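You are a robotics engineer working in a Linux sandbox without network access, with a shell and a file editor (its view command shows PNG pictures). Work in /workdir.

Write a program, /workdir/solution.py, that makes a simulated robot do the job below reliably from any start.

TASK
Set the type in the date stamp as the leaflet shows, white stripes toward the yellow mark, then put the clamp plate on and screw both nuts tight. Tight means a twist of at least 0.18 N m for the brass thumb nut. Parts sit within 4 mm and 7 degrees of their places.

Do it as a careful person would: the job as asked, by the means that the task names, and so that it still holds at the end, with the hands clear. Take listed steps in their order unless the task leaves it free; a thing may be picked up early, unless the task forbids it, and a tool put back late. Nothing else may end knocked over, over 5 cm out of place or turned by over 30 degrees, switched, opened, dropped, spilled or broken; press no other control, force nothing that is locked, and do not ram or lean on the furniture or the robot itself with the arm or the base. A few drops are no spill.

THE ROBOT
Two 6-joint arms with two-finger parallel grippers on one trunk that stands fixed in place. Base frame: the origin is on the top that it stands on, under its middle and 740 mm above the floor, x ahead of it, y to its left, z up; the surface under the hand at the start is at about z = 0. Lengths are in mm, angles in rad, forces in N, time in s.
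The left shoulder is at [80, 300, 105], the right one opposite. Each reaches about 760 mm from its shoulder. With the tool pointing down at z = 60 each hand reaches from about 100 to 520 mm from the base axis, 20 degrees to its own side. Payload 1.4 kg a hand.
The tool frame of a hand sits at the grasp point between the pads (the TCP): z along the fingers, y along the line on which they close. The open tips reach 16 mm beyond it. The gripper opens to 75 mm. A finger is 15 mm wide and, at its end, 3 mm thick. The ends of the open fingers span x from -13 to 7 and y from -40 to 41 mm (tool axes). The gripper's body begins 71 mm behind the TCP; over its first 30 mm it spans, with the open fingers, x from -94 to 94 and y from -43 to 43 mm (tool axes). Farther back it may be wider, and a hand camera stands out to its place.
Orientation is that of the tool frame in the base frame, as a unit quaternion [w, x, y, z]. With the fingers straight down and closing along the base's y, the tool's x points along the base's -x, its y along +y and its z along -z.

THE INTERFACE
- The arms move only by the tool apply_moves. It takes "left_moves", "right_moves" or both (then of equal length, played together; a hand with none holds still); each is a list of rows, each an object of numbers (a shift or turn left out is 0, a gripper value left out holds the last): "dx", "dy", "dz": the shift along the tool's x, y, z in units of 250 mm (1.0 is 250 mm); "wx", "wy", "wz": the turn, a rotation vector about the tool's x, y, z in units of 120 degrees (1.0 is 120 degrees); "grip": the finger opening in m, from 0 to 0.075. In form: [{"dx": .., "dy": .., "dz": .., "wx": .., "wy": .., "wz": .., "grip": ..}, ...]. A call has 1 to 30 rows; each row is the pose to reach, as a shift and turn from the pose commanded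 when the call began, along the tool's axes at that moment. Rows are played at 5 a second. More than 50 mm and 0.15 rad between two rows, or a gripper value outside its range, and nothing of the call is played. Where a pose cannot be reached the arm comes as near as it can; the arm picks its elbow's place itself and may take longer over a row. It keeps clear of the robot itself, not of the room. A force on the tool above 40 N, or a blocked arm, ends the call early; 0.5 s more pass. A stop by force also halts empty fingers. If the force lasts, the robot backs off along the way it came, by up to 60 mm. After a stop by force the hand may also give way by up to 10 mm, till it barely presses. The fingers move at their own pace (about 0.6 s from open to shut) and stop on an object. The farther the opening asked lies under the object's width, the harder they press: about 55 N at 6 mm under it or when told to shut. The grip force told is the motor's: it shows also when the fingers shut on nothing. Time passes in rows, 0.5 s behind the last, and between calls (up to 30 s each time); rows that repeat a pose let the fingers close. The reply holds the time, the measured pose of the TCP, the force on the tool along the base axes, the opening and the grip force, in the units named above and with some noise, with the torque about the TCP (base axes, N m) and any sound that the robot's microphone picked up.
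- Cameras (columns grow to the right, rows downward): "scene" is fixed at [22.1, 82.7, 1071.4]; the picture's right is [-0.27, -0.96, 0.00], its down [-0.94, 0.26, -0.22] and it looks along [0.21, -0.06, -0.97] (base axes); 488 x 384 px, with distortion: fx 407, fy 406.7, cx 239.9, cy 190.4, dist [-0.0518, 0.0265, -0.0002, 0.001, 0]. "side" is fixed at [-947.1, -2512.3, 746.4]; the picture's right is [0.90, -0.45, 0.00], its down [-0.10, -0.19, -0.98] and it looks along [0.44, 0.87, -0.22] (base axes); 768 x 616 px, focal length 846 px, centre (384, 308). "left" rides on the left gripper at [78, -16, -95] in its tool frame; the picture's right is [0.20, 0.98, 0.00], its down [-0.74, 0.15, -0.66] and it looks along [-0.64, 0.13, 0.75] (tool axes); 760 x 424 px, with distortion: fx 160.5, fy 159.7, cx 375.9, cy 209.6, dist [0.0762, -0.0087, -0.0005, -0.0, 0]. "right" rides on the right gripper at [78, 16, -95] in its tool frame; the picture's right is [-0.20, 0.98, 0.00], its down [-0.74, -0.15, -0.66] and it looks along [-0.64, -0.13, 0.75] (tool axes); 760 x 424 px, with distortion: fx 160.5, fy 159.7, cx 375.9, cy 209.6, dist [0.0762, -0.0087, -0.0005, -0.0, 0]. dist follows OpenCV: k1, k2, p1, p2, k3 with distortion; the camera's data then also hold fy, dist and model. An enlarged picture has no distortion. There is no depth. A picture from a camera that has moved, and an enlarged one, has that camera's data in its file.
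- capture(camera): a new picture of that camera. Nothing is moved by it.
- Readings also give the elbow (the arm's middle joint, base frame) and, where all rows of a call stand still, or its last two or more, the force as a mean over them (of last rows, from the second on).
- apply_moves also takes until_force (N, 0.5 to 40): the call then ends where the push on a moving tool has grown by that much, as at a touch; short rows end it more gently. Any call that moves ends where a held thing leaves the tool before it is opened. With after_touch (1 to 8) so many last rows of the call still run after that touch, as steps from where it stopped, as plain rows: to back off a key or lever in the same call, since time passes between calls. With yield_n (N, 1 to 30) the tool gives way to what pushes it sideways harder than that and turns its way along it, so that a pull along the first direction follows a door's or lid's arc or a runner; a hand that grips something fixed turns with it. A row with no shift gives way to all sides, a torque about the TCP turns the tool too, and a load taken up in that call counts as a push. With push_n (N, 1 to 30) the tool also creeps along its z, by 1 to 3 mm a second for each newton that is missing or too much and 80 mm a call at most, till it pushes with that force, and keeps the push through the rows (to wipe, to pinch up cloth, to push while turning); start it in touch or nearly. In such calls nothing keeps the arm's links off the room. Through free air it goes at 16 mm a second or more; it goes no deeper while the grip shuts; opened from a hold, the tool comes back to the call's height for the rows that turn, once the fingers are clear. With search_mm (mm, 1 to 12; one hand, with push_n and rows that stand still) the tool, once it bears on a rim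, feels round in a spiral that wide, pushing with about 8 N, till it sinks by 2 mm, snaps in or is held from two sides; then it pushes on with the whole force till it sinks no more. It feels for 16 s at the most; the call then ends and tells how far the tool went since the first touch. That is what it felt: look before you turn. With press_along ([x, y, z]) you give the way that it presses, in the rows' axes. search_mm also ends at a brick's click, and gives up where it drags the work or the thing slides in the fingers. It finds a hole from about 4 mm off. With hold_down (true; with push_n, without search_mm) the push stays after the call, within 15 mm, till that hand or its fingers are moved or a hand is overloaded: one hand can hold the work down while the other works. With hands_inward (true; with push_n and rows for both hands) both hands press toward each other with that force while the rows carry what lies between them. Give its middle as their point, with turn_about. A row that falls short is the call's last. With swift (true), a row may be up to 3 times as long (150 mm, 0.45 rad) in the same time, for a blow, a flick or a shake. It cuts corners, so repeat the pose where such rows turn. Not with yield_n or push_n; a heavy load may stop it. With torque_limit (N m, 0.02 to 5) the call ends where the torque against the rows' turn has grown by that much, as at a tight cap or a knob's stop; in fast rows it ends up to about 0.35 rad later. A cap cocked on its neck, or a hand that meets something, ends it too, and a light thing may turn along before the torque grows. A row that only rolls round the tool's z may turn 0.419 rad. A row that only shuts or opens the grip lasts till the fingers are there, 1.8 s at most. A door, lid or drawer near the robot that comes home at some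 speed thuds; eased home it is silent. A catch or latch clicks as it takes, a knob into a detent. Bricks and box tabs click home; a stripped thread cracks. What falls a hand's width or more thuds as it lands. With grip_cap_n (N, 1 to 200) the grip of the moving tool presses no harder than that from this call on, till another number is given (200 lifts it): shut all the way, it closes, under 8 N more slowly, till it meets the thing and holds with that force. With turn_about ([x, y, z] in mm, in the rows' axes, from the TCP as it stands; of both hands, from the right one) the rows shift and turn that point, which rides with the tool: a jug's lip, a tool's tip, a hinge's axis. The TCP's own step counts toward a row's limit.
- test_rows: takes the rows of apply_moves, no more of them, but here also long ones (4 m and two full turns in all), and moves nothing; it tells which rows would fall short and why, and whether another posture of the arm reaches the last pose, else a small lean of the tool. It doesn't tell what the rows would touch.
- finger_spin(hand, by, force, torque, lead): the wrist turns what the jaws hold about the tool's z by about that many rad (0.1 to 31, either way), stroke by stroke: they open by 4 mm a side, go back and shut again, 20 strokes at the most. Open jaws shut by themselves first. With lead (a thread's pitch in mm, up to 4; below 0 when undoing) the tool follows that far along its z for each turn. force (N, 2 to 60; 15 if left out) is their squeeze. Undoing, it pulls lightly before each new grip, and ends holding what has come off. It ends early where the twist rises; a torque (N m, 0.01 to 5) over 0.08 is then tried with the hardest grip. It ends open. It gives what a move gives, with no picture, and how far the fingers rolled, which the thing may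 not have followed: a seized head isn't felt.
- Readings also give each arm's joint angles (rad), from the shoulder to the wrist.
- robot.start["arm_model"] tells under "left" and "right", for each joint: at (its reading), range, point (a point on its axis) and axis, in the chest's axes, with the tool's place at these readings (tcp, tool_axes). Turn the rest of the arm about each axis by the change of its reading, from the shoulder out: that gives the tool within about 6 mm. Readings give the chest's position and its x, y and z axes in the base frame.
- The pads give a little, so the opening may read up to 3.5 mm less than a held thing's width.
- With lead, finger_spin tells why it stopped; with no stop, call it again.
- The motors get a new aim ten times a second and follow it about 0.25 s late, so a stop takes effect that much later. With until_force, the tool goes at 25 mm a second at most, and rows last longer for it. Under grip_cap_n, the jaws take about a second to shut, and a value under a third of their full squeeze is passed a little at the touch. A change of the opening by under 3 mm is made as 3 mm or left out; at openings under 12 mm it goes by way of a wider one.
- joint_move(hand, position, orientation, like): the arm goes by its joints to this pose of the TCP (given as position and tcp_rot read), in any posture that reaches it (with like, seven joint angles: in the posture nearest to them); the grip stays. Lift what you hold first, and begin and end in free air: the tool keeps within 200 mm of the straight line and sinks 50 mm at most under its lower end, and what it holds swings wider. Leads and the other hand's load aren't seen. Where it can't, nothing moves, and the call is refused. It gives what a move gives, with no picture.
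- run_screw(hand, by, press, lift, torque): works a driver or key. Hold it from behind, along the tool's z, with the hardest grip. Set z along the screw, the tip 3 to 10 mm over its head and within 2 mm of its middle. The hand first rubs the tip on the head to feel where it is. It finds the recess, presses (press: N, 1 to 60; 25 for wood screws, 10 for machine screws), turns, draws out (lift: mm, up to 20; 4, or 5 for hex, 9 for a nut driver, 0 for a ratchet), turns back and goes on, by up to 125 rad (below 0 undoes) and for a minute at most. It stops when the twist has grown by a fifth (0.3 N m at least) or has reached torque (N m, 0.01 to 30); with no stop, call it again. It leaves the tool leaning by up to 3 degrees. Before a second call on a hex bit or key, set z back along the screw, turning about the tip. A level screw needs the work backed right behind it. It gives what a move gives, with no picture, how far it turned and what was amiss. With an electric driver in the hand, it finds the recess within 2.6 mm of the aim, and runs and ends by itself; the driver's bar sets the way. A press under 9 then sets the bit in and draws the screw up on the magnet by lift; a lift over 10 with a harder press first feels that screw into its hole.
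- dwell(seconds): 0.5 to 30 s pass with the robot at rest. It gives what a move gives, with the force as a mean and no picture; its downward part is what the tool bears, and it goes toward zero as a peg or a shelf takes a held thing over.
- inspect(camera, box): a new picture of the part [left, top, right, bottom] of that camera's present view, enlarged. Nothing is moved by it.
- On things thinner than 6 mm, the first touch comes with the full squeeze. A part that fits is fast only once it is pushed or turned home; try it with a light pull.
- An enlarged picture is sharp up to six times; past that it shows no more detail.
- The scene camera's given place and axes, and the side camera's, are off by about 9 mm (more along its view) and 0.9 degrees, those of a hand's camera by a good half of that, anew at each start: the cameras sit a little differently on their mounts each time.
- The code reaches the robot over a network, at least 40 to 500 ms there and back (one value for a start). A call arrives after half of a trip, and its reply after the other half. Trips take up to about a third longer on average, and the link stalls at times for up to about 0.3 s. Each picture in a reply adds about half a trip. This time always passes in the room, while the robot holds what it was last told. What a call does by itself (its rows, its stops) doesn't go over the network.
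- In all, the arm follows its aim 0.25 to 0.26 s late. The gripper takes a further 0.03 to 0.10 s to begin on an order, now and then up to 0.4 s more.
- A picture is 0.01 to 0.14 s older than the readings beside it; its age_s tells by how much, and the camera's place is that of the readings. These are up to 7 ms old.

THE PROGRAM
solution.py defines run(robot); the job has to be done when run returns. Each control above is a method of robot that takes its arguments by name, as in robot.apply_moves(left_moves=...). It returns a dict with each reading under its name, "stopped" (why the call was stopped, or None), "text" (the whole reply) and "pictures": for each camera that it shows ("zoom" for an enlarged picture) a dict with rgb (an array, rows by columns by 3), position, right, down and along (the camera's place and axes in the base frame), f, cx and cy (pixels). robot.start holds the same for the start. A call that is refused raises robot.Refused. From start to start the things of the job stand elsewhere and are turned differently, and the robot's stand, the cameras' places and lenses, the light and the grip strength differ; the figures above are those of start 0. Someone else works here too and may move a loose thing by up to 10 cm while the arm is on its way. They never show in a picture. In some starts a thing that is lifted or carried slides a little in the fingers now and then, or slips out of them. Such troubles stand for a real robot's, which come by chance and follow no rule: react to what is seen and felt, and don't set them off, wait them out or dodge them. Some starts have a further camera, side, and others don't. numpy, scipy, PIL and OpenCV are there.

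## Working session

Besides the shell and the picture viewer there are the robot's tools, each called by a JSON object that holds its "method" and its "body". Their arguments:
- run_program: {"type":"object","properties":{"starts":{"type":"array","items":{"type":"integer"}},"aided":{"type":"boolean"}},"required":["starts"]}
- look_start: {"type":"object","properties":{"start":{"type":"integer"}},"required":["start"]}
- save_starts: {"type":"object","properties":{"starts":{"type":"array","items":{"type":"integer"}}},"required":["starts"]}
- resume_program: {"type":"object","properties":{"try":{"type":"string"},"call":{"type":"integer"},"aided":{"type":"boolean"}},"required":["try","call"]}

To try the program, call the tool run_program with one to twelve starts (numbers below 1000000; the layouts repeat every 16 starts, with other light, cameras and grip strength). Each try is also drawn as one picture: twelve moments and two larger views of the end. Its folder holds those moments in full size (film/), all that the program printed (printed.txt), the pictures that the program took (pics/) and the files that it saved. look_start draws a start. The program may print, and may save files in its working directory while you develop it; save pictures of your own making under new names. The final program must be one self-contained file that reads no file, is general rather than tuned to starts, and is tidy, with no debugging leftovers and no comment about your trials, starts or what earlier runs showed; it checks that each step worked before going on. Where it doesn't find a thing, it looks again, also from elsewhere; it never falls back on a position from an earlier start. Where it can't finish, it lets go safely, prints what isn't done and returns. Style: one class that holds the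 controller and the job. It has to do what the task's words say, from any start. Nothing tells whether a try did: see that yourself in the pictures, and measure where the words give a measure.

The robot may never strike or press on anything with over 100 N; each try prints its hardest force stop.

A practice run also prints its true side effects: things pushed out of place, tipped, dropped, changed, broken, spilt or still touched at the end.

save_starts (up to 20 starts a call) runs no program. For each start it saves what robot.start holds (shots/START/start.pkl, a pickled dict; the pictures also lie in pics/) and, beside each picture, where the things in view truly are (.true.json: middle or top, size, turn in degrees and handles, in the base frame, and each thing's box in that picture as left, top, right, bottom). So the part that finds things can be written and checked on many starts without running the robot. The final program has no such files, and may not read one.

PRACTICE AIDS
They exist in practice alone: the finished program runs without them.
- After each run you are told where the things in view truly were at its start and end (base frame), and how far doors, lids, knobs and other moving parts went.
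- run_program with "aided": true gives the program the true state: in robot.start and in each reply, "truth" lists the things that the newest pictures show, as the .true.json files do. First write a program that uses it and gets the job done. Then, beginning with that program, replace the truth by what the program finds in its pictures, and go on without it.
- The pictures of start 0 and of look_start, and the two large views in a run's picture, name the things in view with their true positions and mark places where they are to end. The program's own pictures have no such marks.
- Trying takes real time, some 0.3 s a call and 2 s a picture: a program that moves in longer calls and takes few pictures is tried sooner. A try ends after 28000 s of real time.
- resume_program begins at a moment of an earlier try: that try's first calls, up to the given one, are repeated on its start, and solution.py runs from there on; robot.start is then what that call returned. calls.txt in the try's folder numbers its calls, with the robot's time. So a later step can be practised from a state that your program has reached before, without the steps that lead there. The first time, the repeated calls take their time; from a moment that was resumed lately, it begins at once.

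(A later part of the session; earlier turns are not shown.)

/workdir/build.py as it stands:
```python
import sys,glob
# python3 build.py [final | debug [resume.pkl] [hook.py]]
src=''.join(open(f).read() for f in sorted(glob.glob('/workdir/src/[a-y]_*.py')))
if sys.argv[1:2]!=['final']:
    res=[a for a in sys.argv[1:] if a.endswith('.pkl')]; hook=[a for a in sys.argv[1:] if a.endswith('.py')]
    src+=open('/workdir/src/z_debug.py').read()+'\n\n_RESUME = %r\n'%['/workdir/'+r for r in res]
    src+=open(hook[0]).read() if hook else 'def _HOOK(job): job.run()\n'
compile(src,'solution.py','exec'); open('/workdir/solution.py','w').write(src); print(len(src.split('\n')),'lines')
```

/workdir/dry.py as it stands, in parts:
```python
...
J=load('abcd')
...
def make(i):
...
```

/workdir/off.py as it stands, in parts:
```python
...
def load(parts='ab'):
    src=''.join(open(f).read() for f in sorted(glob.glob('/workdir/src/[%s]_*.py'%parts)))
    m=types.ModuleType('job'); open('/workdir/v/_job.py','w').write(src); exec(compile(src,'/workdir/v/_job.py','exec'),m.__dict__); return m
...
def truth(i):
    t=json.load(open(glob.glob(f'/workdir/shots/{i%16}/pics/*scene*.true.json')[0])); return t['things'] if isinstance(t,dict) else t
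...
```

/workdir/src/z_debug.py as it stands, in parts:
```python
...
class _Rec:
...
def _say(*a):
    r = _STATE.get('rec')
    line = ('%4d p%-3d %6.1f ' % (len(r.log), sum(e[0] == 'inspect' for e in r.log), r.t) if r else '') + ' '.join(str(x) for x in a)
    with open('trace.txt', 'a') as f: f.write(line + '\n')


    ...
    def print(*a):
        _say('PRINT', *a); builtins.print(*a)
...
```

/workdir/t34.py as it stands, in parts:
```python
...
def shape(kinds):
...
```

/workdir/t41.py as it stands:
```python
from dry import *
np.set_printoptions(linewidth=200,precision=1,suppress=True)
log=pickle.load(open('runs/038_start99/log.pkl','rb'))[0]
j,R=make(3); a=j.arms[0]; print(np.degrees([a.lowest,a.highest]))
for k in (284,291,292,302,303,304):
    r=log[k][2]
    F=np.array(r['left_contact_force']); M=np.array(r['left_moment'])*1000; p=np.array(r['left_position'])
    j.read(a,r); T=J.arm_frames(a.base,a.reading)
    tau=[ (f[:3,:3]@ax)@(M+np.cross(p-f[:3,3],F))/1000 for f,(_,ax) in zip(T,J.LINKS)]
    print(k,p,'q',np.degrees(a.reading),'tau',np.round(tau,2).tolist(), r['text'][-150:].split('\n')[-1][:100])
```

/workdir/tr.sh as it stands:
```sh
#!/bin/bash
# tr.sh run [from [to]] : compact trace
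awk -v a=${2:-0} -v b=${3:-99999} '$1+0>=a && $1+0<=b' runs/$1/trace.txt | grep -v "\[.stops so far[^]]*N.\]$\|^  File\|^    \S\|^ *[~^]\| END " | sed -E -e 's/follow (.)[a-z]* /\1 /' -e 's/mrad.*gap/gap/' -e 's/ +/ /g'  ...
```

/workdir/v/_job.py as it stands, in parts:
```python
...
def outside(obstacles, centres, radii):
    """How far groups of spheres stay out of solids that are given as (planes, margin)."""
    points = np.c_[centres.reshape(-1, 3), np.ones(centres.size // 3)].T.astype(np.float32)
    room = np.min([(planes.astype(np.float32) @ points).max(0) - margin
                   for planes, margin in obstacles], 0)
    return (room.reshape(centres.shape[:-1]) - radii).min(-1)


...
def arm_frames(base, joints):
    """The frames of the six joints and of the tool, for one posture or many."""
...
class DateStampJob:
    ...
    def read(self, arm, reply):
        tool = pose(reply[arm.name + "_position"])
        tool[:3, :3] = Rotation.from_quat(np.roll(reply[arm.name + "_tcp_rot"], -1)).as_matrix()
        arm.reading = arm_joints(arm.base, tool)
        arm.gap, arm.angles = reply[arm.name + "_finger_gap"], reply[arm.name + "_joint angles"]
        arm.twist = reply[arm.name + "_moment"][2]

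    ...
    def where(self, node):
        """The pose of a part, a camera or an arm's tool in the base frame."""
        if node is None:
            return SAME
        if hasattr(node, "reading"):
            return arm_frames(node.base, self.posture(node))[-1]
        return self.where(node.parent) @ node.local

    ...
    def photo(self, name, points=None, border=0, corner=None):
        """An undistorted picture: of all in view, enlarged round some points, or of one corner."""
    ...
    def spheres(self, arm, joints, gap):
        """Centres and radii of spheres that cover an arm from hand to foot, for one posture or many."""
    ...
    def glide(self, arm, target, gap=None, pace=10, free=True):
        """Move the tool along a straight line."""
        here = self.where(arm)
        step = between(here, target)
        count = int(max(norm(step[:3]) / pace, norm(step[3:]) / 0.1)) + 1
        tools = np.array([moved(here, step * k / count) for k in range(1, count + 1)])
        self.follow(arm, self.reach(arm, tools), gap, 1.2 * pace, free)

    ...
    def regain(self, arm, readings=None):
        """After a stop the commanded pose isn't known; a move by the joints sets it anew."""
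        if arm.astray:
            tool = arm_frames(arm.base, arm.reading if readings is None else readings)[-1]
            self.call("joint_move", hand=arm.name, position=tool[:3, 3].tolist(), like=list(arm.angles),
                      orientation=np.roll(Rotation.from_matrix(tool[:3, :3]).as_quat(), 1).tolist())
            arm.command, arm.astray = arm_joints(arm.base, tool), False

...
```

```bash
cd /workdir; cat dry.py | head -70; cat > t42.py <<'E'
from dry import *
np.set_printoptions(linewidth=200,precision=1,suppress=True)
import glob
def show(run,lay,side,ks):
    log=pickle.load(open(f'runs/{run}/log.pkl','rb'))[0]
    j,R=make(lay); a=j.arms[side]
    for k in ks:
        r=log[k][2]
        if 'refused' in r or a.name+'_position' not in r: continue
        j.read(a,r); T=J.arm_frames(a.base,a.reading)
        c,rad=j.spheres(a,a.reading,a.gap)
        rooms=[[J.outside([(pl,0)],c[i:i+1],rad[i:i+1]) for pl,_ in j.mast] for i in range(len(rad)-16,len(rad))]
        print(run,k,'q',np.degrees(a.reading),'tcp',T[-1][:3,3],'elbow',T[2][:3,3],'wrist',T[3][:3,3]); print('    mast room',np.min(rooms,1), [l for l in r['text'].split('\n') if 'lean' in l or 'blocked' in l])
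show('038_start103',7,1,[266,267,268,269,270,271])
show('038_start105',9,1,[516,517,518,519])
show('027_start55',7,1,[349,350,351,352])
show('038_start99',3,0,[291,292,302,303,304])
E
python3 t42.py
```

```text
from off import *
from scipy.spatial.transform import Rotation
J=load('abcd')
class Kin:
    class Refused(Exception): pass
    def __init__(s,start): s.start=start; s.r={k:v for k,v in start.items() if k!='pictures'}; s.r['text']=''; s.r['stopped']=None; s.t=0; s.cmd={}
    def put(s,h,M):
        s.cmd[h]=M; s.r[h+'_position']=M[:3,3]; s.r[h+'_tcp_rot']=np.roll(Rotation.from_matrix(M[:3,:3]).as_quat(),1)
    def joint_move(s,hand,position,orientation,like):
        M=J.pose(position); M[:3,:3]=Rotation.from_quat(np.roll(orientation,-1)).as_matrix(); s.put(hand,M); s.t+=1; return s.r
    def apply_moves(s,left_moves=None,right_moves=None,**k):
        h='left' if left_moves else 'right'; rows=left_moves or right_moves; M0=s.cmd[h]; last=M0
        for r in rows:
            M=J.moved(M0,np.array([r[a] for a in('dx','dy','dz','wx','wy','wz')])*np.repeat([250,np.radians(120)],3)); d=J.between(last,M); last=M
            assert np.linalg.norm(d[:3])<50 and np.linalg.norm(d[3:])<.15,d
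            if 'grip' in r: s.r[h+'_finger_gap']=r['grip']*1000 or s.width
        s.put(h,M); s.t+=.7+.2*len(rows); return s.r
def make(i):
    s=pickle.load(open(f'shots/{i}/start.pkl','rb')); R=Kin(s); j=J.DateStampJob(R); tr=truth(i); nuts=iter(j.nuts)
    for a in j.arms: a.lag*=0
    for t in tr:
        M=J.pose(t['centre'][:2]+[0],np.radians(t['yaw'])*J.Z); n=t['name']
        if 'leaflet' in n: j.leaflet=J.Record(score=1,seen=np.linalg.inv(j.where(j.cameras['scene']))@M); continue
        p=next(nuts) if 'nut' in n else j.holder if 'holder' in n else [p for p in j.parts if p.name==n][0]
        j.attach(p,None,M,[1]*6); p.facing=2
    for p in j.parts:
        if not p.known: print('  (not in truth)',p.name); j.attach(p,None,J.pose((300,100,0)),[1]*6); p.facing=2
    j.map_room(); j.look=j.follow_holder=j.fills=lambda *a:True; j.settle=lambda *a:None; j.check_hold=lambda a:None; j.close_up=lambda *a:None
    tn=j.turn_nut; gl=j.glide
    def turn(arm,nut,tools,press): tn(arm,nut,tools,press); j.moves.append('%s%d/%d'%(arm.name[0],len(tools),np.degrees(np.arccos(-tools[0][2,2].clip(-1,1))))); nut.local[2,3]=38 if nut.parent is j.holder else nut.local[2,3]; j.pull=nut.parent is not j.holder; R.width=26; return True
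    ri=j.rise
    def rise(arm,h):
        if h>6: ri(arm,h)
    j.turn_nut=turn; j.rise=rise
    dr=j.shove
    def drag(p):
        tips=[]; g=j.glide
        def gl2(a,t,*x,**k): tips.append((a,t)); g(a,t,*x,**k)
        j.glide=gl2
        try: dr(p)
        finally: j.glide=g
        d=(tips[-1][1]-tips[-2][1])[:3,3]*(1,1,0); side=abs(tips[-1][1][:3,0]@J.unit(d)-1)<1e-4 and tips[-1][1][2,3]<22; d=d-5*J.unit(d)*side; p.local=J.pose(d)@p.local; p.known=True; j.moves.append(('PUSH' if side else 'DRAG')+':%s%d %s'%(tips[0][0].name[0],np.degrees(np.arccos(-tips[0][1][2,2])),d.round()))
    j.shove=drag
    pick=j.pick; j.moves=[]
    def pk(part,g): R.width=g.width; j.moves.append(part.name.replace(' block','')[0:7].replace(' ','')+':'+g.arm.name[0]+'%d'%np.degrees(np.arccos(-(j.where(part)@g.tool)[2,2].clip(-1,1)))); pick(part,g)
    j.pick=pk; return j,R
def why(j,a,tool,gap,spare=()):
    q=J.arm_joints(a.base,tool); lw=j.leeway(a,q)
    if lw<-0.5: return 'unreachable'
    c,r=j.spheres(a,q,gap); c,r=c[:-2],r[:-2]; out=[]
    obs=dict(j.fixtures); obs.update({"body%d"%k:b for k,b in enumerate(j.body)})
    for p in j.parts:
        if p not in spare:
            for k,s in enumerate(p.shape.solids): obs[p.name+str(k)]=(s@np.linalg.inv(j.where(p)),2)
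    obs['floor']=(np.array([[0,0,1,0.]]),0)
    for n,(pl,m) in obs.items():
        d=(np.c_[c,np.ones(len(c))]@pl.T).max(1)-m-r
        if d.min()<3: out.append('%s %.1f (sphere %d)'%(n,d.min(),d.argmin()))
    return 'leeway %.2f'%lw,out
if __name__=='__main__':
  for i in map(int,sys.argv[1:]) if sys.argv[1:] else range(16):
    t0=time.time(); j,R=make(i)
    try:
        for a in j.arms: j.park(a)
        for a in j.arms*2: st=j.viewpoint([a],j.loose(),np.ones(len(j.loose()))); j.travel(a,st.posture,75); j.park(a)
        j.survey=lambda:None; j.run()
    except RuntimeError as e: print('FAIL',e)
    print(i,'sim %.0f cpu %.0f'%(R.t,time.time()-t0),len(j.moves),' '.join(j.moves),flush=True)
038_start103 267 q [106.2 -23.5  27.1  59.1 -19.9 -21.4] tcp [ 64.6 -59.3 173. ] elbow [  83.8 -381.9  347.1] wrist [  14.4 -143.5  391.6]
    mast room [171.4  84.2  48.  123.4 320.5 276.  231.4 186.8 341.  346.  330.9 304.4 273.3 238.2 203.1 217. ] []
038_start103 268 q [ 42.1 -32.   25.4  57.5   0.3  58.5] tcp [ 219.7 -103.8  215.9] elbow [ -28.9 -380.5  328.9] wrist [ 146.4 -221.8  416.7]
    mast room [155.6 264.6 287.5 261.5 313.7 299.6 285.5 271.4 308.  301.4 298.7 283.5 266.4 239.8 213.2 217. ] ['the right forearm leant on something, up to 23 N']
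038_start103 269 q [ 34.4 -36.1  26.   54.6  -1.7  83.3] tcp [ 255.8 -119.2  247.5] elbow [ -52.  -376.6  318.2] wrist [ 138.4 -246.4  420.3]
    mast room [207.4 278.  310.7 268.6 306.5 298.7 290.9 283.1 296.  288.  288.8 276.8 262.9 239.2 215.6 217. ] ['the right forearm leant on something, up to 31 N', 'stopped in row 7 (right hand): the arm was blocked (forearm on something outside); the commanded pose is now the measured one']
038_start103 270 q [ 34.6 -36.2  26.   54.6  -1.8  83.4] tcp [ 255.4 -118.8  247.4] elbow [ -51.8 -377.   318.1] wrist [ 138.1 -246.2  420.2]
    mast room [206.9 277.5 310.1 268.3 306.9 298.9 290.9 282.9 296.5 288.5 289.2 277.  263.  239.3 215.5 217. ] []
038_start103 271 q [ 24.1 -12.7  39.8  63.   13.7  77.9] tcp [ 207.4 -144.9   79.3] elbow [  25.1 -315.6  362.5] wrist [ 249.1 -215.2  304.6]
    mast room [172.6 288.4 307.6 309.8 286.9 282.7 278.5 288.7 275.2 269.  274.6 267.  257.2 238.  218.8 217. ] []
038_start105 516 q [ 86.2  29.1  -1.9  26.7 -21.1  29.7] tcp [132.8 199.   63. ] elbow [  69.9 -151.7  335.6] wrist [ 86.2  93.  276.9]
    mast room [ 57.6 123.2 168.8 115.1 135.  115.9  96.7 106.3 133.6 136.3 166.8 181.9 192.6 198.3 204.1 217. ] []
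038_start105 517 q [ 89.2  37.  -16.5  45.2 -34.6  54.1] tcp [132.3 200.3  65.3] elbow [  62.6 -121.2  315.9] wrist [ 66.3 129.3 286.5]
    mast room [ 89.9 136.3 186.9 114.4 111.9  91.9  94.1 104.4 110.4 107.5 141.2 162.6 178.6 191.2 203.8 217. ] []
038_start105 518 q [ 87.8  32.1  -6.6  32.3 -26.9  37.8] tcp [130.1 200.7  60.2] elbow [  66.1 -139.7  328.5] wrist [ 75.4 107.1 277.1]
    mast room [ 66.6 127.  174.7 110.8 124.1 104.2  93.2 102.4 123.3 123.2 156.5 174.1 187.  195.5 203.9 217. ] ['the right forearm leant on something, up to 7 N']
038_start105 519 q [ 87.9  32.1  -7.2  33.3 -26.8  37.7] tcp [129.3 199.5  62.1] elbow [  65.9 -139.8  328.6] wrist [ 74.9 107.5 279.8]
    mast room [ 66.3 127.4 174.9 111.4 124.3 104.4  93.4 102.8 123.4 123.2 156.5 174.1 187.1 195.5 203.9 217. ] []
027_start55 349 q [ 59.6 -12.1   9.2  80.9   7.3 -60.4] tcp [ 193.8 -104.9  192.5] elbow [  42.2 -330.3  363.2] wrist [ 164.5 -121.9  435.5]
    mast room [288.8 228.9 239.1 247.8 285.7 259.3 236.4 243.  289.8 287.9 287.  273.4 257.6 233.1 208.7 217. ] []
027_start55 350 q [101.   -9.6  32.4  76.1   2.6 -88.9] tcp [  60.  -109.4   86.8] elbow [  64.6 -323.6  365.3] wrist [ 16.9 -79.1 325.8]
    mast room [138.3  59.7  12.3  66.7 245.2 202.4 159.6 116.7 272.4 290.2 287.2 271.7 254.2 228.7 203.1 217. ] ['the right forearm leant on something, up to 6 N']
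027_start55 351 q [101.   -9.5  32.3  76.1   2.6 -88.9] tcp [  60.1 -109.5   86.7] elbow [  64.5 -323.1  365.4] wrist [ 16.9 -78.6 325.7]
    mast room [138.4  59.5  12.2  66.5 244.7 201.9 159.1 116.3 271.9 289.8 286.8 271.5 254.  228.6 203.1 217. ] ['the right forearm leant on something, up to 5 N']
027_start55 352 q [ 26.5 -21.7  -2.7  74.2   3.9 -37.2] tcp [ 290.3 -202.2  299.1] elbow [  -9.5 -334.6  350.3] wrist [ 167.9 -246.3  506.3]
    mast room [340.9 320.9 299.8 261.5 296.6 296.6 296.  282.9 280.5 271.3 276.2 268.  258.4 238.2 218.  217. ] []
038_start99 291 q [-122.7   -6.1   63.8   29.7   48.2   92. ] tcp [90.7 64.1 40.6] elbow [ 64.3 306.7 367.5] wrist [-33.8 153.9 192.4]
    mast room [ 90.   86.6  50.4  84.9 214.9 185.8 156.8 127.7 244.1 275.5 275.7 263.1 249.3 226.6 204.  217. ] []
038_start99 292 q [-122.1   -6.1   64.3   28.    48.2   94.1] tcp [91.3 61.6 39.5] elbow [ 64.3 306.8 367.5] wrist [-31.5 154.3 190.9]
    mast room [ 87.8  84.9  48.7  85.9 214.9 186.  157.2 128.3 244.  275.6 275.7 263.1 249.2 226.6 203.9 217. ] []
038_start99 302 q [-122.6   -6.2   64.1   28.9   48.3   92. ] tcp [90.7 63.4 40.4] elbow [ 64.6 307.3 367.4] wrist [-33.  154.7 191.9]
    mast room [ 90.7  86.3  50.3  85.8 215.5 186.5 157.5 128.5 244.7 276.1 276.1 263.4 249.4 226.7 204.  217. ] []
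038_start99 303 q [-121.9   -6.2   64.5   27.3   48.2   94.5] tcp [91.4 60.7 39.2] elbow [ 64.5 307.2 367.5] wrist [-30.6 154.5 190.7]
    mast room [ 87.9  84.3  47.9  86.4 215.2 186.4 157.6 128.8 244.4 276.  276.  263.3 249.4 226.6 203.9 217. ] []
038_start99 304 q [-121.7   -6.7   64.7   28.5   48.4   94.7] tcp [94.3 63.7 40.3] elbow [ 65.6 309.1 367.2] wrist [-29.5 155.4 191.3]
    mast room [ 90.1  85.7  48.1  87.7 217.3 188.3 159.3 130.3 246.6 278.1 277.6 264.5 250.1 227.  203.9 217. ] []
```

```bash
cd /workdir; ls shots/7/pics shots/3/pics shots/9/pics; ls runs/038_start103/film; grep -m3 leaflet runs/038_start103/trace.txt; python3 - <<'E'
from off import *
for i in range(16):
    print(i,[(t['name'][:12],np.round(t['centre']).tolist(),round(t['yaw'])) for t in truth(i) if not any(w in t['name'] for w in ('block','nut','plate','holder'))])
E
```

```text
shots/3/pics:
000_left.json
000_left.png
000_left.true.json
000_right.json
000_right.png
000_right.true.json
000_scene.json
000_scene.png
000_scene.true.json
000_side.json
000_side.png
000_side.true.json

shots/7/pics:
000_left.json
000_left.png
000_left.true.json
000_right.json
000_right.png
000_right.true.json
000_scene.json
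000_scene.png
000_scene.true.json
000_side.json
000_side.png
000_side.true.json

shots/9/pics:
000_left.json
000_left.png
000_left.true.json
000_right.json
000_right.png
000_right.true.json
000_scene.json
000_scene.png
000_scene.true.json
000_side.json
000_side.png
000_side.true.json
00_0s.png
01_42s.png
02_82s.png
03_134s.png
04_210s.png
05_302s.png
06_463s.png
07_607s.png
08_753s.png
09_934s.png
10_1093s.png
11_1297s.png
   1 p1      0.0  leaflet 0.5288339686984345 [ 390. -320.   -0.    0.   -0. -177.]
   6 p2      7.6  leaflet 0.6380415397952401 [ 400. -320.    0.    0.   -0. -177.]
0 [('date stamp l', [603.0, -245.0, 133.0], -89)]
1 [('date stamp l', [629.0, -50.0, 133.0], -90)]
2 [('date stamp l', [528.0, -63.0, 133.0], -133)]
3 [('date stamp l', [374.0, -349.0, 133.0], -179)]
4 [('date stamp l', [546.0, 69.0, 133.0], -134)]
5 [('date stamp l', [629.0, -50.0, 133.0], -90)]
6 [('date stamp l', [499.0, -59.0, 133.0], -135)]
7 [('date stamp l', [382.0, -342.0, 133.0], -177)]
8 [('date stamp l', [551.0, -56.0, 133.0], -135)]
9 [('date stamp l', [551.0, -56.0, 133.0], -135)]
10 [('date stamp l', [506.0, -30.0, 133.0], -135)]
11 [('date stamp l', [629.0, 150.0, 133.0], -90)]
12 [('date stamp l', [529.0, 50.0, 133.0], -90)]
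13 [('date stamp l', [480.0, -56.0, 133.0], -135)]
14 [('date stamp l', [486.0, -55.0, 133.0], -127)]
15 [('date stamp l', [480.0, -57.0, 133.0], -136)]
```

View /workdir/runs/038_start103/film.png

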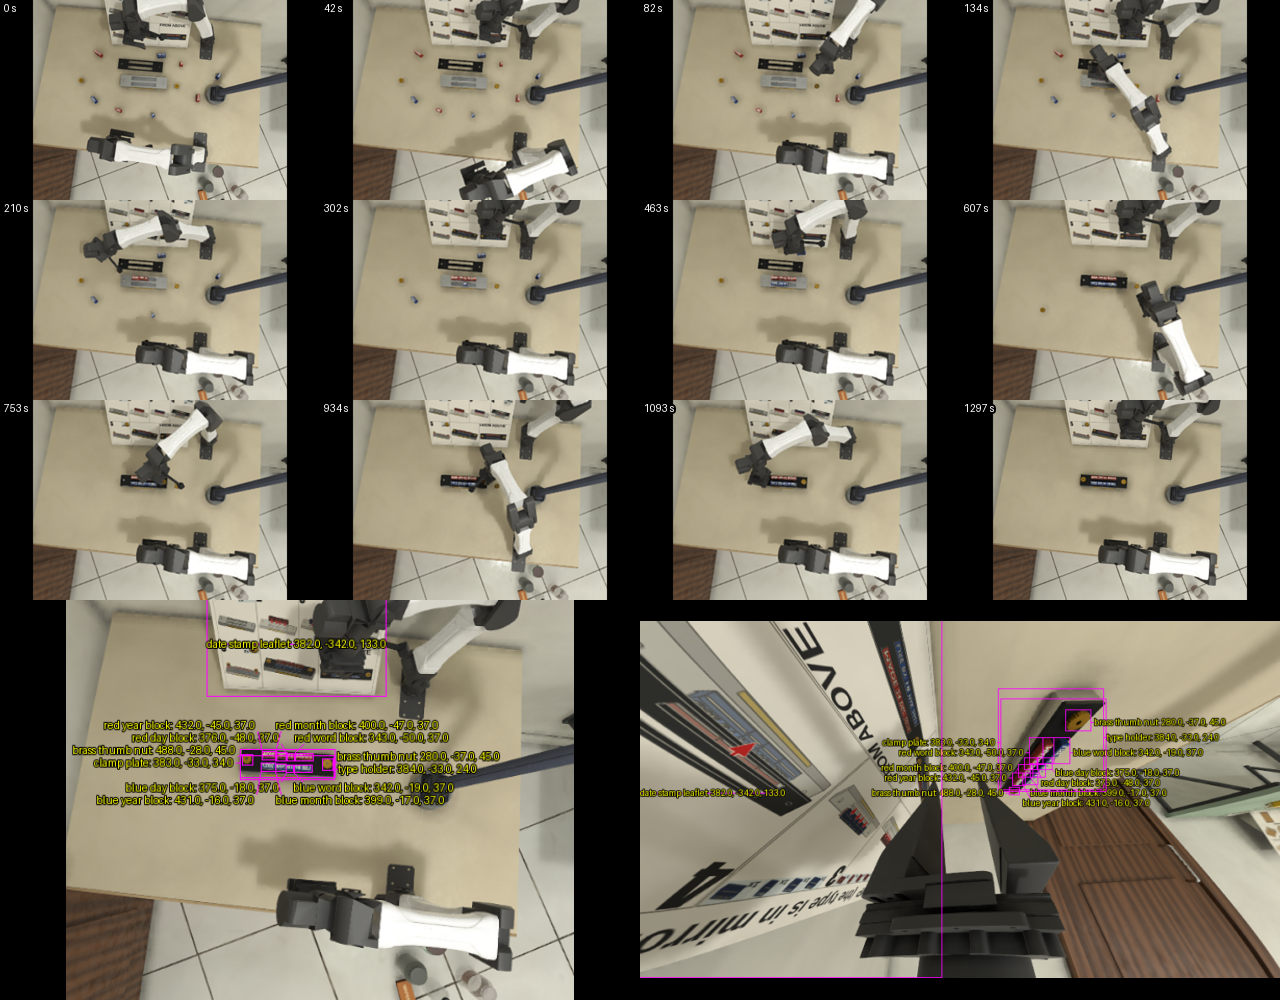

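View /workdir/shots/7/pics/000_side.png

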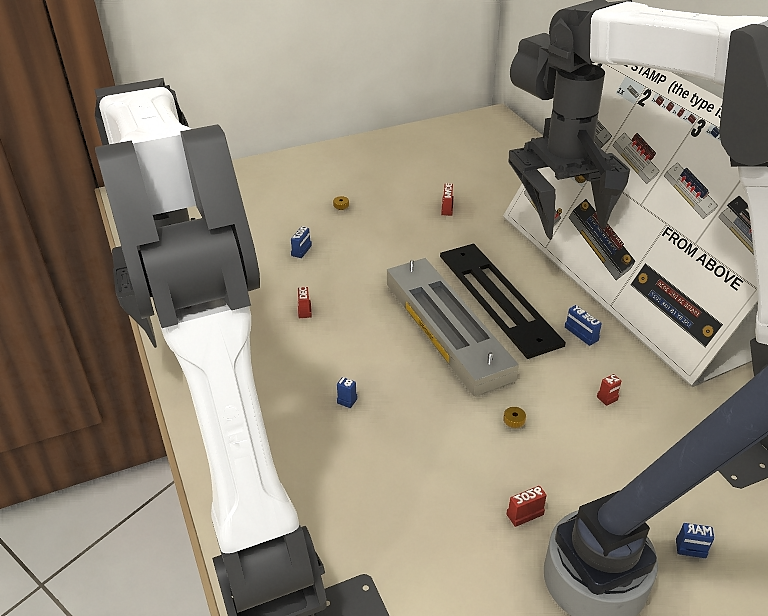

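```bash
cd /workdir; cat > t43.py <<'E'
from dry import *
np.set_printoptions(linewidth=200,precision=3,suppress=True)
import __main__, types, sys, glob
for run,ck in (('038_start103','ck_254'),('038_start99','ck_'),):
    f=sorted(glob.glob(f'runs/{run}/{ck}*.pkl'))[0]
    d=pickle.load(open(f,'rb'))
    print(run,{k:v[0] for k,v in d['fixtures'].items() if k!='leaflet'}, [np.degrees(a.offset) for a in d['arms']])
    M=d['cameras']['scene'].local@d['leaflet'].seen; print(M[:3,3],np.degrees(np.arctan2(M[1,0],M[0,0])))
print([t for t in truth(7) if 'leaflet' in t['name']])
E
python3 t43.py
```

```text
038_start103 {'wall': array([[ -0.064,   0.998,  -0.009, 458.058]]), 'left side': array([[ -0.998,  -0.064,   0.004, 887.488]]), 'right side': array([[  0.998,   0.064,  -0.004, 180.318]])} [array([ 0.223, -0.053, -0.077,  0.175,  0.695,  4.439]), array([ 0.778, -0.023,  0.148, -0.651, -1.791,  6.864])]
[ 397.387 -333.498    2.217] -176.62745032768106
038_start99 {'wall': array([[  0.016,   1.   ,   0.018, 448.183]]), 'left side': array([[ -1.   ,   0.016,   0.   , 843.257]]), 'right side': array([[  1.   ,  -0.016,  -0.   , 161.54 ]])} [array([ 2.503, -0.199,  0.417,  2.757, -0.694, -1.177]), array([ 1.235,  0.335, -0.971, -0.36 ,  0.257,  0.786])]
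[ 401.75  -354.592  -19.048] 179.0847731293478
[{'name': 'date stamp leaflet', 'centre': [382.0, -342.0, 133.0], 'size': [420.0, 193.0, 265.0], 'yaw': -177.0, 'tilt': 0, 'foot_top_z': [0.0, 265.0], 'box': [123, -8, 291, 121]}]
```

View /workdir/runs/038_start99/film.png

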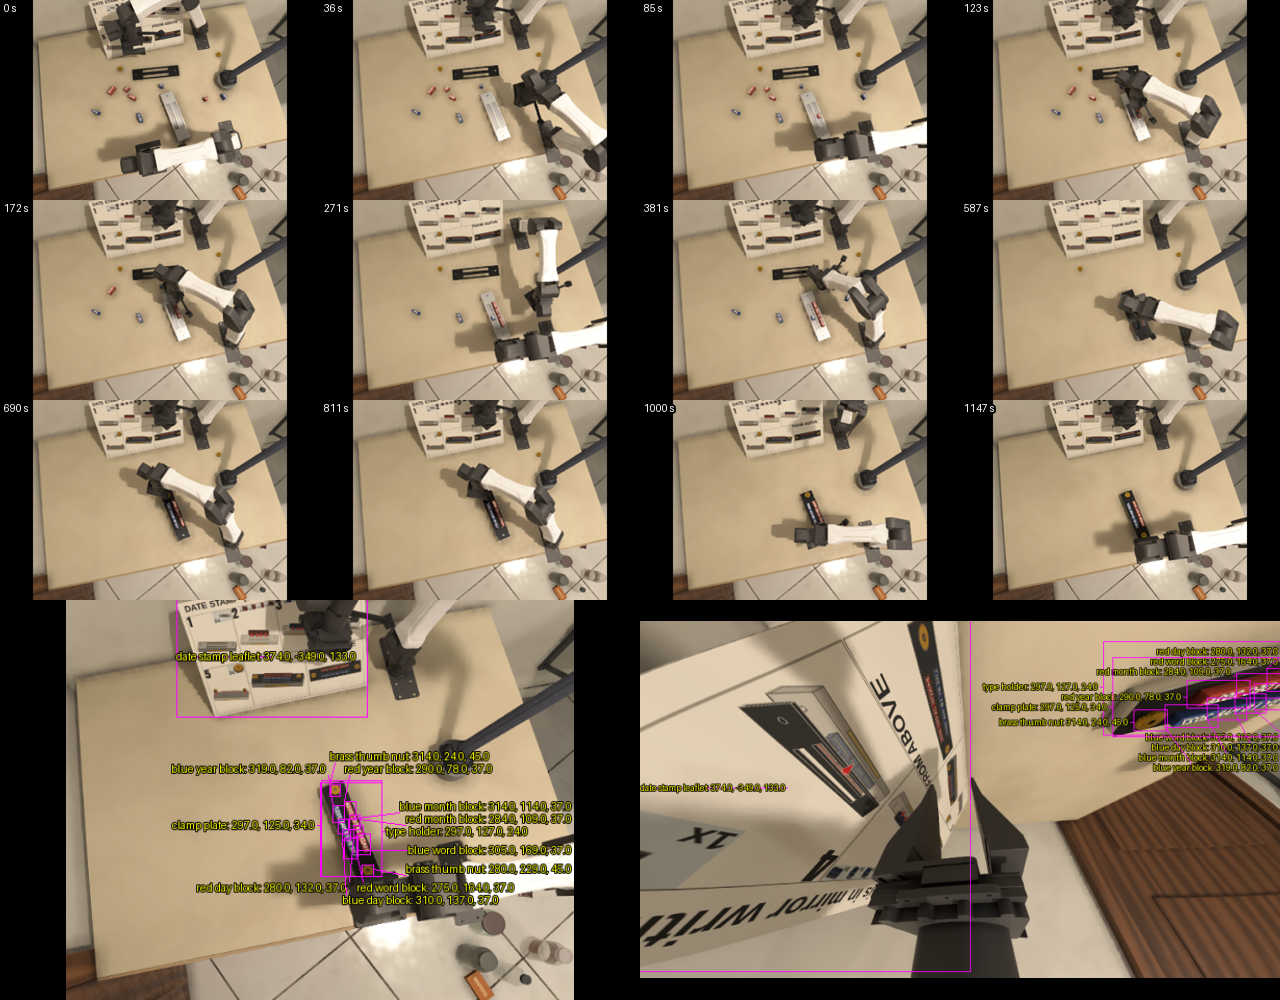

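```bash
cd /workdir; W=260 ./tr.sh 038_start99 283 294 | grep -v "fit " | head -30; python3 t41.py
```

```text
 283 p123 321.7 l [ 93.9 108.6 91.3] err [ 1.2 -0.5 1.3] gap 27.3 F [-0.4, -0.5, -3.2] M 0.06
 283 p123 321.7 > recover right
 283 p123 321.7 plan blue month {'seated': np.False_, 'place': array([120., 70., 0., 0., 0., 60.])}
 283 p123 321.7 > set_down left
 285 p123 329.6 l [87.7 88. 54.2] err [-0.8 0.3 -1.7] gap 27.3 F [-2.0, 0.7, 0.9] M 0.04
 286 p124 329.6 hold [ -0.1 8. 26.6 99.5 -98.6 44.1]
 287 p124 331.5 REPLY apply_moves ['stops so far: 1, the hardest at 40 N', 'stopped in row 3 (left hand): the force on the tool passed its limit at 40 N (the readings are from after the stop); the commanded pose is now the measured one']
 287 p124 331.5 PRINT Trouble: the left arm stopped short.
 287 p124 331.5 > recover left
 288 p124 333.2 l [103.1 75.2 92.4] err [ 0.1 -0.8 2.4] gap 27.3 F [-0.4, -0.4, -1.7] M 0.0
 289 p124 334.2 > recover right
 289 p124 334.2 plan blue month {'seated': np.False_, 'place': array([120., 70., 0., 0., 0., 60.])}
 289 p124 334.2 > set_down left
 290 p124 335.6 l [89.4 88.6 55.6] err [ 1. 0.8 -0.5] gap 27.3 F [1.3, -1.2, 1.2] M -0.06
 291 p125 335.6 hold [ -0.1 8.1 26.6 99.5 -98.6 44. ]
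 292 p125 337.4 l [105.7 75.2 37.8] err [-4. -0.6 4.9] gap 27.3 F [-7.4, 6.9, 13.2] M -0.75
 293 p125 338.9 PRINT Trouble: the left arm stopped short.
 293 p125 338.9 > recover left
 294 p125 340.6 l [115.3 75.2 79. ] err [ 9. 2.5 -11. ] gap 27.3 F [-0.3, 0.2, -2.7] M -0.01
[[-173.   -88.   -61.9  -88.   -88.  -118. ]
 [ 148.   118.    85.    88.    88.   118. ]]
284 [70.8 78.4 55. ] q [-130.1   -6.3   58.9   43.6   47.    79.5] tau [-0.4, -0.15, -0.37, -0.08, -0.12, 0.02] chest axes: [[1.0, 0.0, 0.0], [0.0, 1.0, 0.0], [0.0, 0.0, 1.0]]
291 [90.7 64.1 40.6] q [-122.7   -6.1   63.8   29.7   48.2   92. ] tau [-2.28, -2.27, -2.17, -0.09, -0.65, 0.2] stops so far: 1, the hardest at 40 N
292 [91.3 61.6 39.5] q [-122.1   -6.1   64.3   28.    48.2   94.1] tau [-2.75, -3.68, -2.5, 0.46, -0.55, 0.26] stops so far: 1, the hardest at 40 N
302 [90.7 63.4 40.4] q [-122.6   -6.2   64.1   28.9   48.3   92. ] tau [-1.38, -1.3, -1.47, -0.04, -0.27, 0.12] stops so far: 2, the hardest at 40 N
303 [91.4 60.7 39.2] q [-121.9   -6.2   64.5   27.3   48.2   94.5] tau [-1.96, -3.54, -2.23, 0.55, -0.58, 0.13] stops so far: 2, the hardest at 40 N
304 [94.3 63.7 40.3] q [-121.7   -6.7   64.7   28.5   48.4   94.7] tau [-2.38, -4.01, -2.46, 0.63, -0.22, 0.27] stops so far: 2, the hardest at 40 N
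```

```bash
cd /workdir; cat > t44.py <<'E'
from dry import *
np.set_printoptions(linewidth=200,precision=1,suppress=True)
log=pickle.load(open('runs/038_start99/log.pkl','rb'))[0]
j,R=make(3); a=j.arms[0]
for k in (286,291,292,302,303,304):
    r=log[k][2]
    F=np.array(r['left_contact_force']); M=np.array(r['left_moment'])*1000; p=np.array(r['left_position'])
    j.read(a,r); T=J.arm_frames(a.base,a.reading)
    p0=p+np.cross(F,M)/(F@F); u=F/np.linalg.norm(F)
    print(k,'F',F,'M',M,'pitch',(M@u)/np.linalg.norm(F),'line',p0,u*10,'at z=0',p0-u*p0[2]/u[2], 'z=60',p0+u*(60-p0[2])/u[2],'z=120',p0+u*(120-p0[2])/u[2])
c,rad=j.spheres(a,a.reading,a.gap)
print(T[-1]); print(np.c_[c,rad][34:])
print(r['left_elbow'], r['left_joint angles'])
E
python3 t44.py
```

```text
286 F [ 1.6 -0.1 -0.1] M [-20.  20. -10.] pitch -12.790697674418606 line [89.1 72.1 51.3] [10.  -0.6 -0.6] at z=0 [910.3  20.7   0. ] z=60 [-49.7  80.7  60. ] z=120 [-1009.7   140.7   120. ]
291 F [-7.4  6.9 13.2] M [ 800. 1710. -750.] pitch -14.536712338671775 line [ -9.6  82.2 -25.1] [-4.4  4.1  7.9] at z=0 [-23.7  95.3   0. ] z=60 [-57.3 126.7  60. ] z=120 [-91.  158.1 120. ]
292 F [-7.7 13.1 23.3] M [ 1380.  2740. -1320.] pitch -7.092363561172929 line [-13.6  90.  -11.1] [-2.8  4.7  8.4] at z=0 [-17.2  96.3   0. ] z=60 [-37.1 130.   60. ] z=120 [-56.9 163.7 120. ]
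302 F [-5.4  3.7  8.1] M [ 540.  830. -220.] pitch -15.000921998893597 line [ 21.2  92.8 -19.3] [-5.2  3.6  7.8] at z=0 [  8.3 101.6   0. ] z=60 [-31.7 129.   60. ] z=120 [-71.7 156.4 120. ]
303 F [-5.  11.9 22.8] M [ 1520.  2880. -1140.] pitch 0.9906038313059987 line [-24.  102.9  -8.1] [-1.9  4.5  8.7] at z=0 [-25.8 107.1   0. ] z=60 [-39.  138.4  60. ] z=120 [-52.1 169.8 120. ]
304 F [-5.3 13.8 25.8] M [ 1380.  2970. -1600.] pitch -8.604680095456757 line [-17.3  94.4   1. ] [-1.8  4.6  8.7] at z=0 [-17.1  93.9   0. ] z=60 [-29.5 126.   60. ] z=120 [-41.8 158.1 120. ]
[[ 0.5 -0.6  0.6 94.3]
 [-0.4 -0.8 -0.4 63.7]
 [ 0.7 -0.  -0.7 40.3]
 [ 0.   0.   0.   1. ]]
[[ 12.4 149.9  44.5  23. ]
 [-15.  110.5  44.5  23. ]
 [ 28.8 138.6  67.   23. ]
 [  1.3  99.2  67.   23. ]
 [ 46.2 126.5  90.9  23. ]
 [ 18.7  87.1  90.9  23. ]
 [ -8.3 135.1  92.1  40. ]
 [ 23.2 123.  135.2  16. ]
 [ 53.1 107.  152.2  16. ]
 [ 87.3  88.1 164.5  20. ]
 [-31.9 151.5 117.5  36. ]
 [-65.2  97.6 129.4  41. ]
 [-29.5 155.4 191.3  40. ]
 [ 24.9 243.3 356.6  36. ]
 [ 12.4 223.  318.5  36. ]
 [ -0.2 202.7 280.3  36. ]
 [-12.7 182.4 242.2  36. ]
 [ 45.8 277.1 373.1  48. ]
 [ 65.1 308.2 358.3  50. ]
 [ 61.7 302.8 303.6  36. ]
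 [ 58.7 297.8 254.   36. ]
 [ 55.6 292.9 204.3  36. ]
 [ 52.5 287.9 154.7  36. ]
 [ 49.5 283.  105.   36. ]
 [ 60.  300.   43.   40. ]]
[65.0, 308.9, 367.2] [2.126, -0.115, 0.0, 2.697, 0.499, 2.417, -1.649]
```

```bash
cd /workdir; python3 - <<'E'
import cv2,glob,numpy as np
fs=sorted(glob.glob('runs/038_start99/film/*.png')); ims=[cv2.imread(fs[k]) for k in (0,5,6,7)]; print(ims[0].shape)
h,w=ims[0].shape[:2]
cv2.imwrite('v/m.png',np.vstack([np.hstack([cv2.resize(i[int(h*.15):int(h*.85),int(w*.55):],None,fx=2,fy=2,interpolation=cv2.INTER_CUBIC) for i in ims[k:k+2]]) for k in (0,2)]))
E
```

```text
(400, 640, 3)
```

View /workdir/v/m.png

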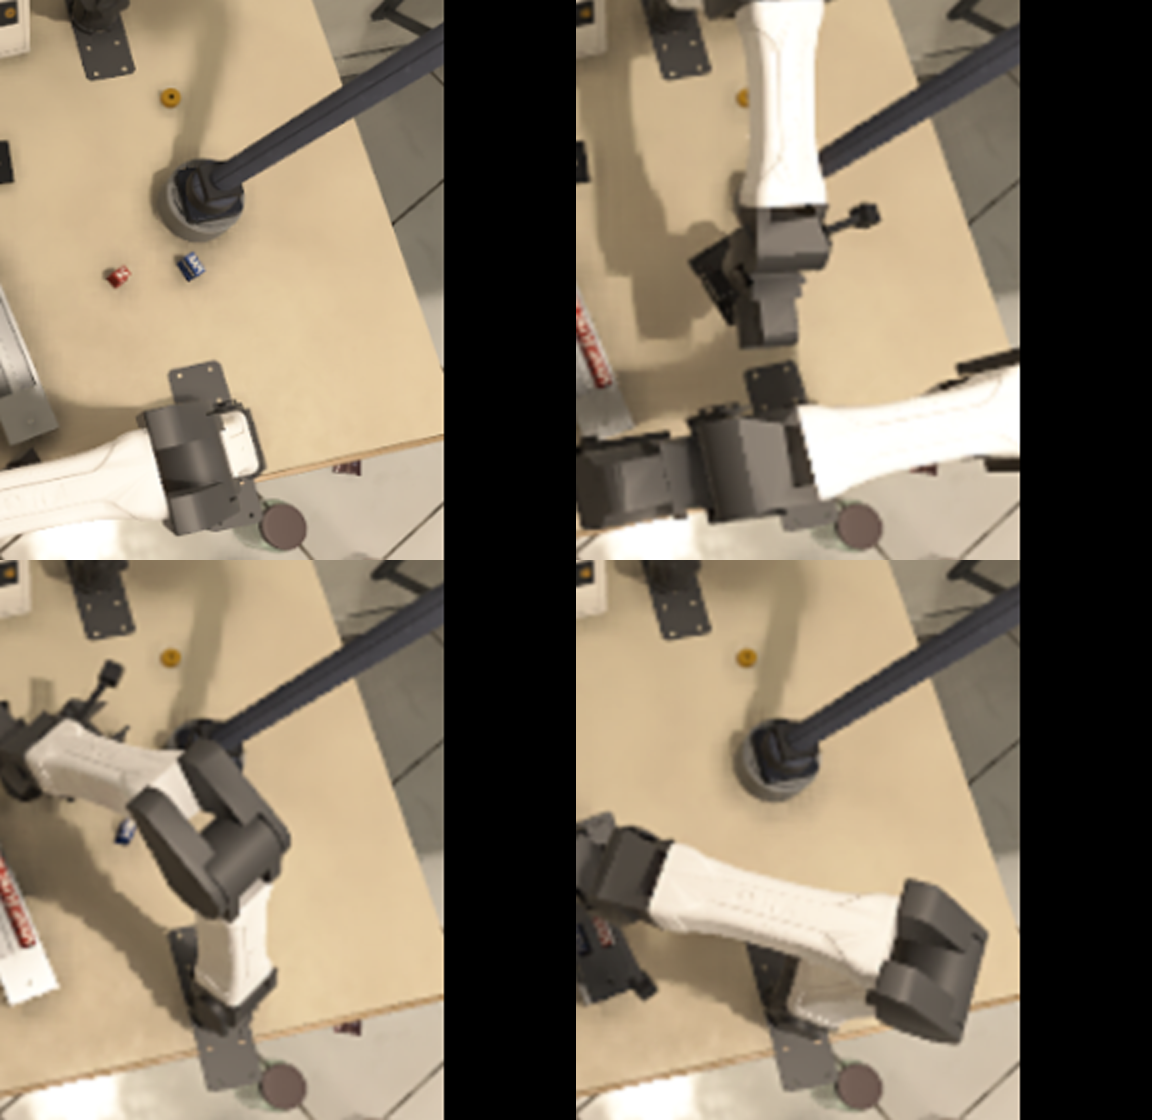

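```bash
cd /workdir; ls runs/038_start99/*.pkl | tr '\n' ' '; sed -n 284,290p runs/038_start99/calls.txt | cut -c1-150; cat hooks/h23.py; cat > hooks/h24.py <<'E'
def _HOOK(job):
    for a in job.arms:
        job.read(a, job.robot.start); a.astray = True; job.regain(a)
    a = job.arms[0]; a.held = None
    T0 = job.where(a).copy(); _say('T0', T0[:3].round(2).tolist())
    for x, y in ((110, 76), (150, 76), (110, 106), (110, 56), (85, 90)):
        T = T0.copy(); T[:3, 3] = (x, y, 55)
        job.glide(a, T)
        for z in np.arange(49, 24, -3):
            T[2, 3] = z
            job.glide(a, T, free=False)
            r = job.robot.log[-1][2]
            F = np.array(r['left_contact_force']); M = np.array(r['left_moment']) * 1000; p = np.array(r['left_position'])
            if F[2] > 9:
                p0 = p + np.cross(F, M) / (F @ F); u = F / norm(F)
                _say('CONTACT', x, y, job.where(a)[:3, 3], 'reading', p, 'F', F, 'line z=0', p0 - u * p0[2] / u[2], u)
                if x == 110 and y == 76:
                    job.photo('scene', np.array([[30, 100, 30.]]), 150)
                    job.photo('right', np.array([[30, 100, 30.]]), 120)
                    try: job.robot.capture(camera='side')
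                    except Exception as e: _say(e)
                break
        else: _say('NO CONTACT', x, y)
        T[2, 3] = 55; job.glide(a, T)
E
python3 build.py debug $(ls runs/038_start99/ck_2*.pkl | head -1) hooks/h24.py
```

```text
runs/038_start99/ck_138.pkl runs/038_start99/ck_181.pkl runs/038_start99/ck_224.pkl runs/038_start99/ck_246.pkl runs/038_start99/ck_380.pkl runs/038_start99/ck_448.pkl runs/038_start99/ck_475.pkl runs/038_start99/ck_502.pkl runs/038_start99/ck_638.pkl runs/038_start99/ck_71.pkl runs/038_start99/ck_94.pkl runs/038_start99/log.pkl 284 327.6 s apply_moves
285 329.6 s apply_moves
286 329.8 s inspect
287 331.5 s apply_moves
288 333.2 s apply_moves
289 334.2 s joint_move
290 335.6 s apply_moves
def _HOOK(job):
    DateStampJob.set_type = lambda s: None
    job.run()
2094 lines
```

{"method": "resume_program", "body": {"try": "038_start99", "call": 286}}

```text
start 99: the program ran to its end; ended at 378 s after 48 calls; force stops 0; side effects: type blue month is still touched; picture: runs/039_start99/film.png
truly, at the start (base frame, mm): type holder middle [297.0, 127.0, 24.0], turned 99.0 degrees; red word block middle [583.0, -64.0, 17.0], turned -137.0 degrees; red day block middle [127.0, 75.0, 17.0], turned -154.0 degrees; red month block middle [505.0, -55.0, 17.0], turned -148.0 degrees; red year block middle [486.0, -5.0, 17.0], turned 143.0 degrees; blue word block middle [468.0, 103.0, 17.0], turned 99.0 degrees; blue day block middle [331.0, -36.0, 17.0], turned 157.0 degrees; blue month block middle [33.0, 81.0, 17.0], turned 108.0 degrees; blue year block middle [676.0, 32.0, 17.0], turned 144.0 degrees; clamp plate middle [345.0, -118.0, 4.0], turned 175.0 degrees; brass thumb nut middle [524.0, -174.0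, 7.0], turned -98.0 degrees; brass thumb nut middle [-7.0, -152.0, 7.0], turned -97.0 degrees; date stamp leaflet middle [374.0, -349.0, 133.0], turned -179.0 degrees
truly, at the end (base frame, mm): type holder middle [297.0, 127.0, 24.0], turned 99.0 degrees; red word block middle [275.0, 165.0, 37.0], turned 99.0 degrees; red day block middle [281.0, 132.0, 37.0], turned 99.0 degrees; red month block middle [285.0, 109.0, 37.0], turned 99.0 degrees; red year block middle [290.0, 78.0, 37.0], turned 99.0 degrees; blue word block middle [468.0, 103.0, 17.0], turned 99.0 degrees; blue day block middle [310.0, 138.0, 37.0], turned 99.0 degrees; blue month block middle [95.0, 88.0, 43.0], turned 58.0 degrees; blue year block middle [676.0, 32.0, 17.0], turned 144.0 degrees; clamp plate middle [345.0, -118.0, 4.0], turned 175.0 degrees; brass thumb nut middle [524.0, -174.0, 7.0], turned -98.0 degrees; brass thumb nut middle [-7.0, -152.0, 7.0], turned -97.0 degrees; date stamp leaflet middle [374.0, -349.0, 133.0], turned -179.0 degrees
sim 378 s, wall 62 s, 48 calls
```

```bash
cd /workdir; grep -E "CONTACT|T0|Error|Trace" runs/039_start99/trace.txt | cut -c1-250; W=130 ./tr.sh 039_start99 0 14 | grep -v REPLY; ls runs/039_start99/pics
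```

```text
   2 p0    331.9 T0 [[0.59, -0.49, 0.64, 86.16], [-0.35, -0.87, -0.35, 88.01], [0.73, -0.01, -0.68, 53.35]]
   9 p0    338.9 CONTACT 110 76 [110.37  76.54  36.56] reading [95.6 65.5 39.6] F [-3.2  4.1  9.8] line z=0 [-32.5  102.94   0.  ] [-0.29  0.37  0.88]
  20 p2    348.2 CONTACT 150 76 [149.53  76.31  35.95] reading [136.9  63.4  41.5] F [0.4 2.6 9.8] line z=0 [  7.21 108.34   0.  ] [0.04 0.26 0.97]
  29 p2    357.6 CONTACT 110 106 [106.32 100.64  36.18] reading [91.8 90.1 38.4] F [-2.3  2.5 10.8] line z=0 [  1.12 196.41   0.  ] [-0.2   0.22  0.95]
  38 p2    367.1 CONTACT 110 56 [111.06  58.1   36.67] reading [95.9 47.  40.2] F [-1.5  6.1 15.3] line z=0 [-16.01  79.96   0.  ] [-0.09  0.37  0.93]
  47 p2    376.5 CONTACT 85 90 [85.97 90.68 37.27] reading [70.4 81.3 38.4] F [ 0.2  5.  14.4] line z=0 [-44.23 116.56   0.  ] [0.01 0.33 0.94]
 0 p0 0.0 RESUMED /workdir/runs/038_start99/ck_224.pkl
 2 p0 331.9 T0 [[0.59, -0.49, 0.64, 86.16], [-0.35, -0.87, -0.35, 88.01], [0.73, -0.01, -0.68, 53.35]]
 3 p0 333.3 l [108.9 76.5 55.1] err [-1.1 0.5 0.1] gap 27.3 F [-5.5, -0.8, -1.3] M 0.04
 4 p0 334.3 l [110.1 76.7 47.4] err [ 0.1 0.7 -1.6] gap 27.3 F [-1.4, 0.1, 0.5] M 0.06
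 5 p0 335.2 l [110.1 77.1 45.2] err [ 0.1 1.1 -0.8] gap 27.3 F [-0.8, 0.8, 1.9] M 0.05
 6 p0 336.1 l [110.2 76.8 41.6] err [ 0.2 0.8 -1.4] gap 27.3 F [0.8, 1.6, 1.7] M -0.02
 7 p0 337.0 l [110.3 77.2 38.8] err [ 0.3 1.2 -1.2] gap 27.3 F [-1.5, 1.6, 1.9] M 0.01
 8 p0 337.9 l [110.2 76.5 36.5] err [ 0.2 0.5 -0.5] gap 27.3 F [-1.6, 1.9, 6.3] M -0.34
 9 p0 338.9 l [110.4 76.5 36.6] err [0.4 0.5 2.6] gap 27.3 F [-3.2, 4.1, 9.8] M -0.53
 9 p0 338.9 CONTACT 110 76 [110.37 76.54 36.56] reading [95.6 65.5 39.6] F [-3.2 4.1 9.8] line z=0 [-32.5 102.94 0. ] [-0.29 0.37 
 13 p2 341.0 l [110.1 75.5 56.4] err [ 0.1 -0.5 1.4] gap 27.3 F [-1.9, -0.4, -2.4] M -0.03
 14 p2 342.5 l [150.4 76.2 55.4] err [0.4 0.2 0.4] gap 27.3 F [-3.9, -1.0, -0.2] M 0.07
324_zoom.json
324_zoom.png
335_zoom.json
335_zoom.png
336_zoom.json
336_zoom.png
337_side.json
337_side.png
```

```bash
cd /workdir; python3 - <<'E'
import cv2,numpy as np
ims=[cv2.imread('runs/039_start99/pics/'+n) for n in ('335_zoom.png','336_zoom.png','337_side.png')]; print([i.shape for i in ims])
ims=[cv2.resize(i,None,fx=480/i.shape[0],fy=480/i.shape[0]) for i in ims]
cv2.imwrite('v/m.png',np.hstack(ims))
E
```

```text
[(385, 488, 3), (422, 760, 3), (616, 768, 3)]
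```

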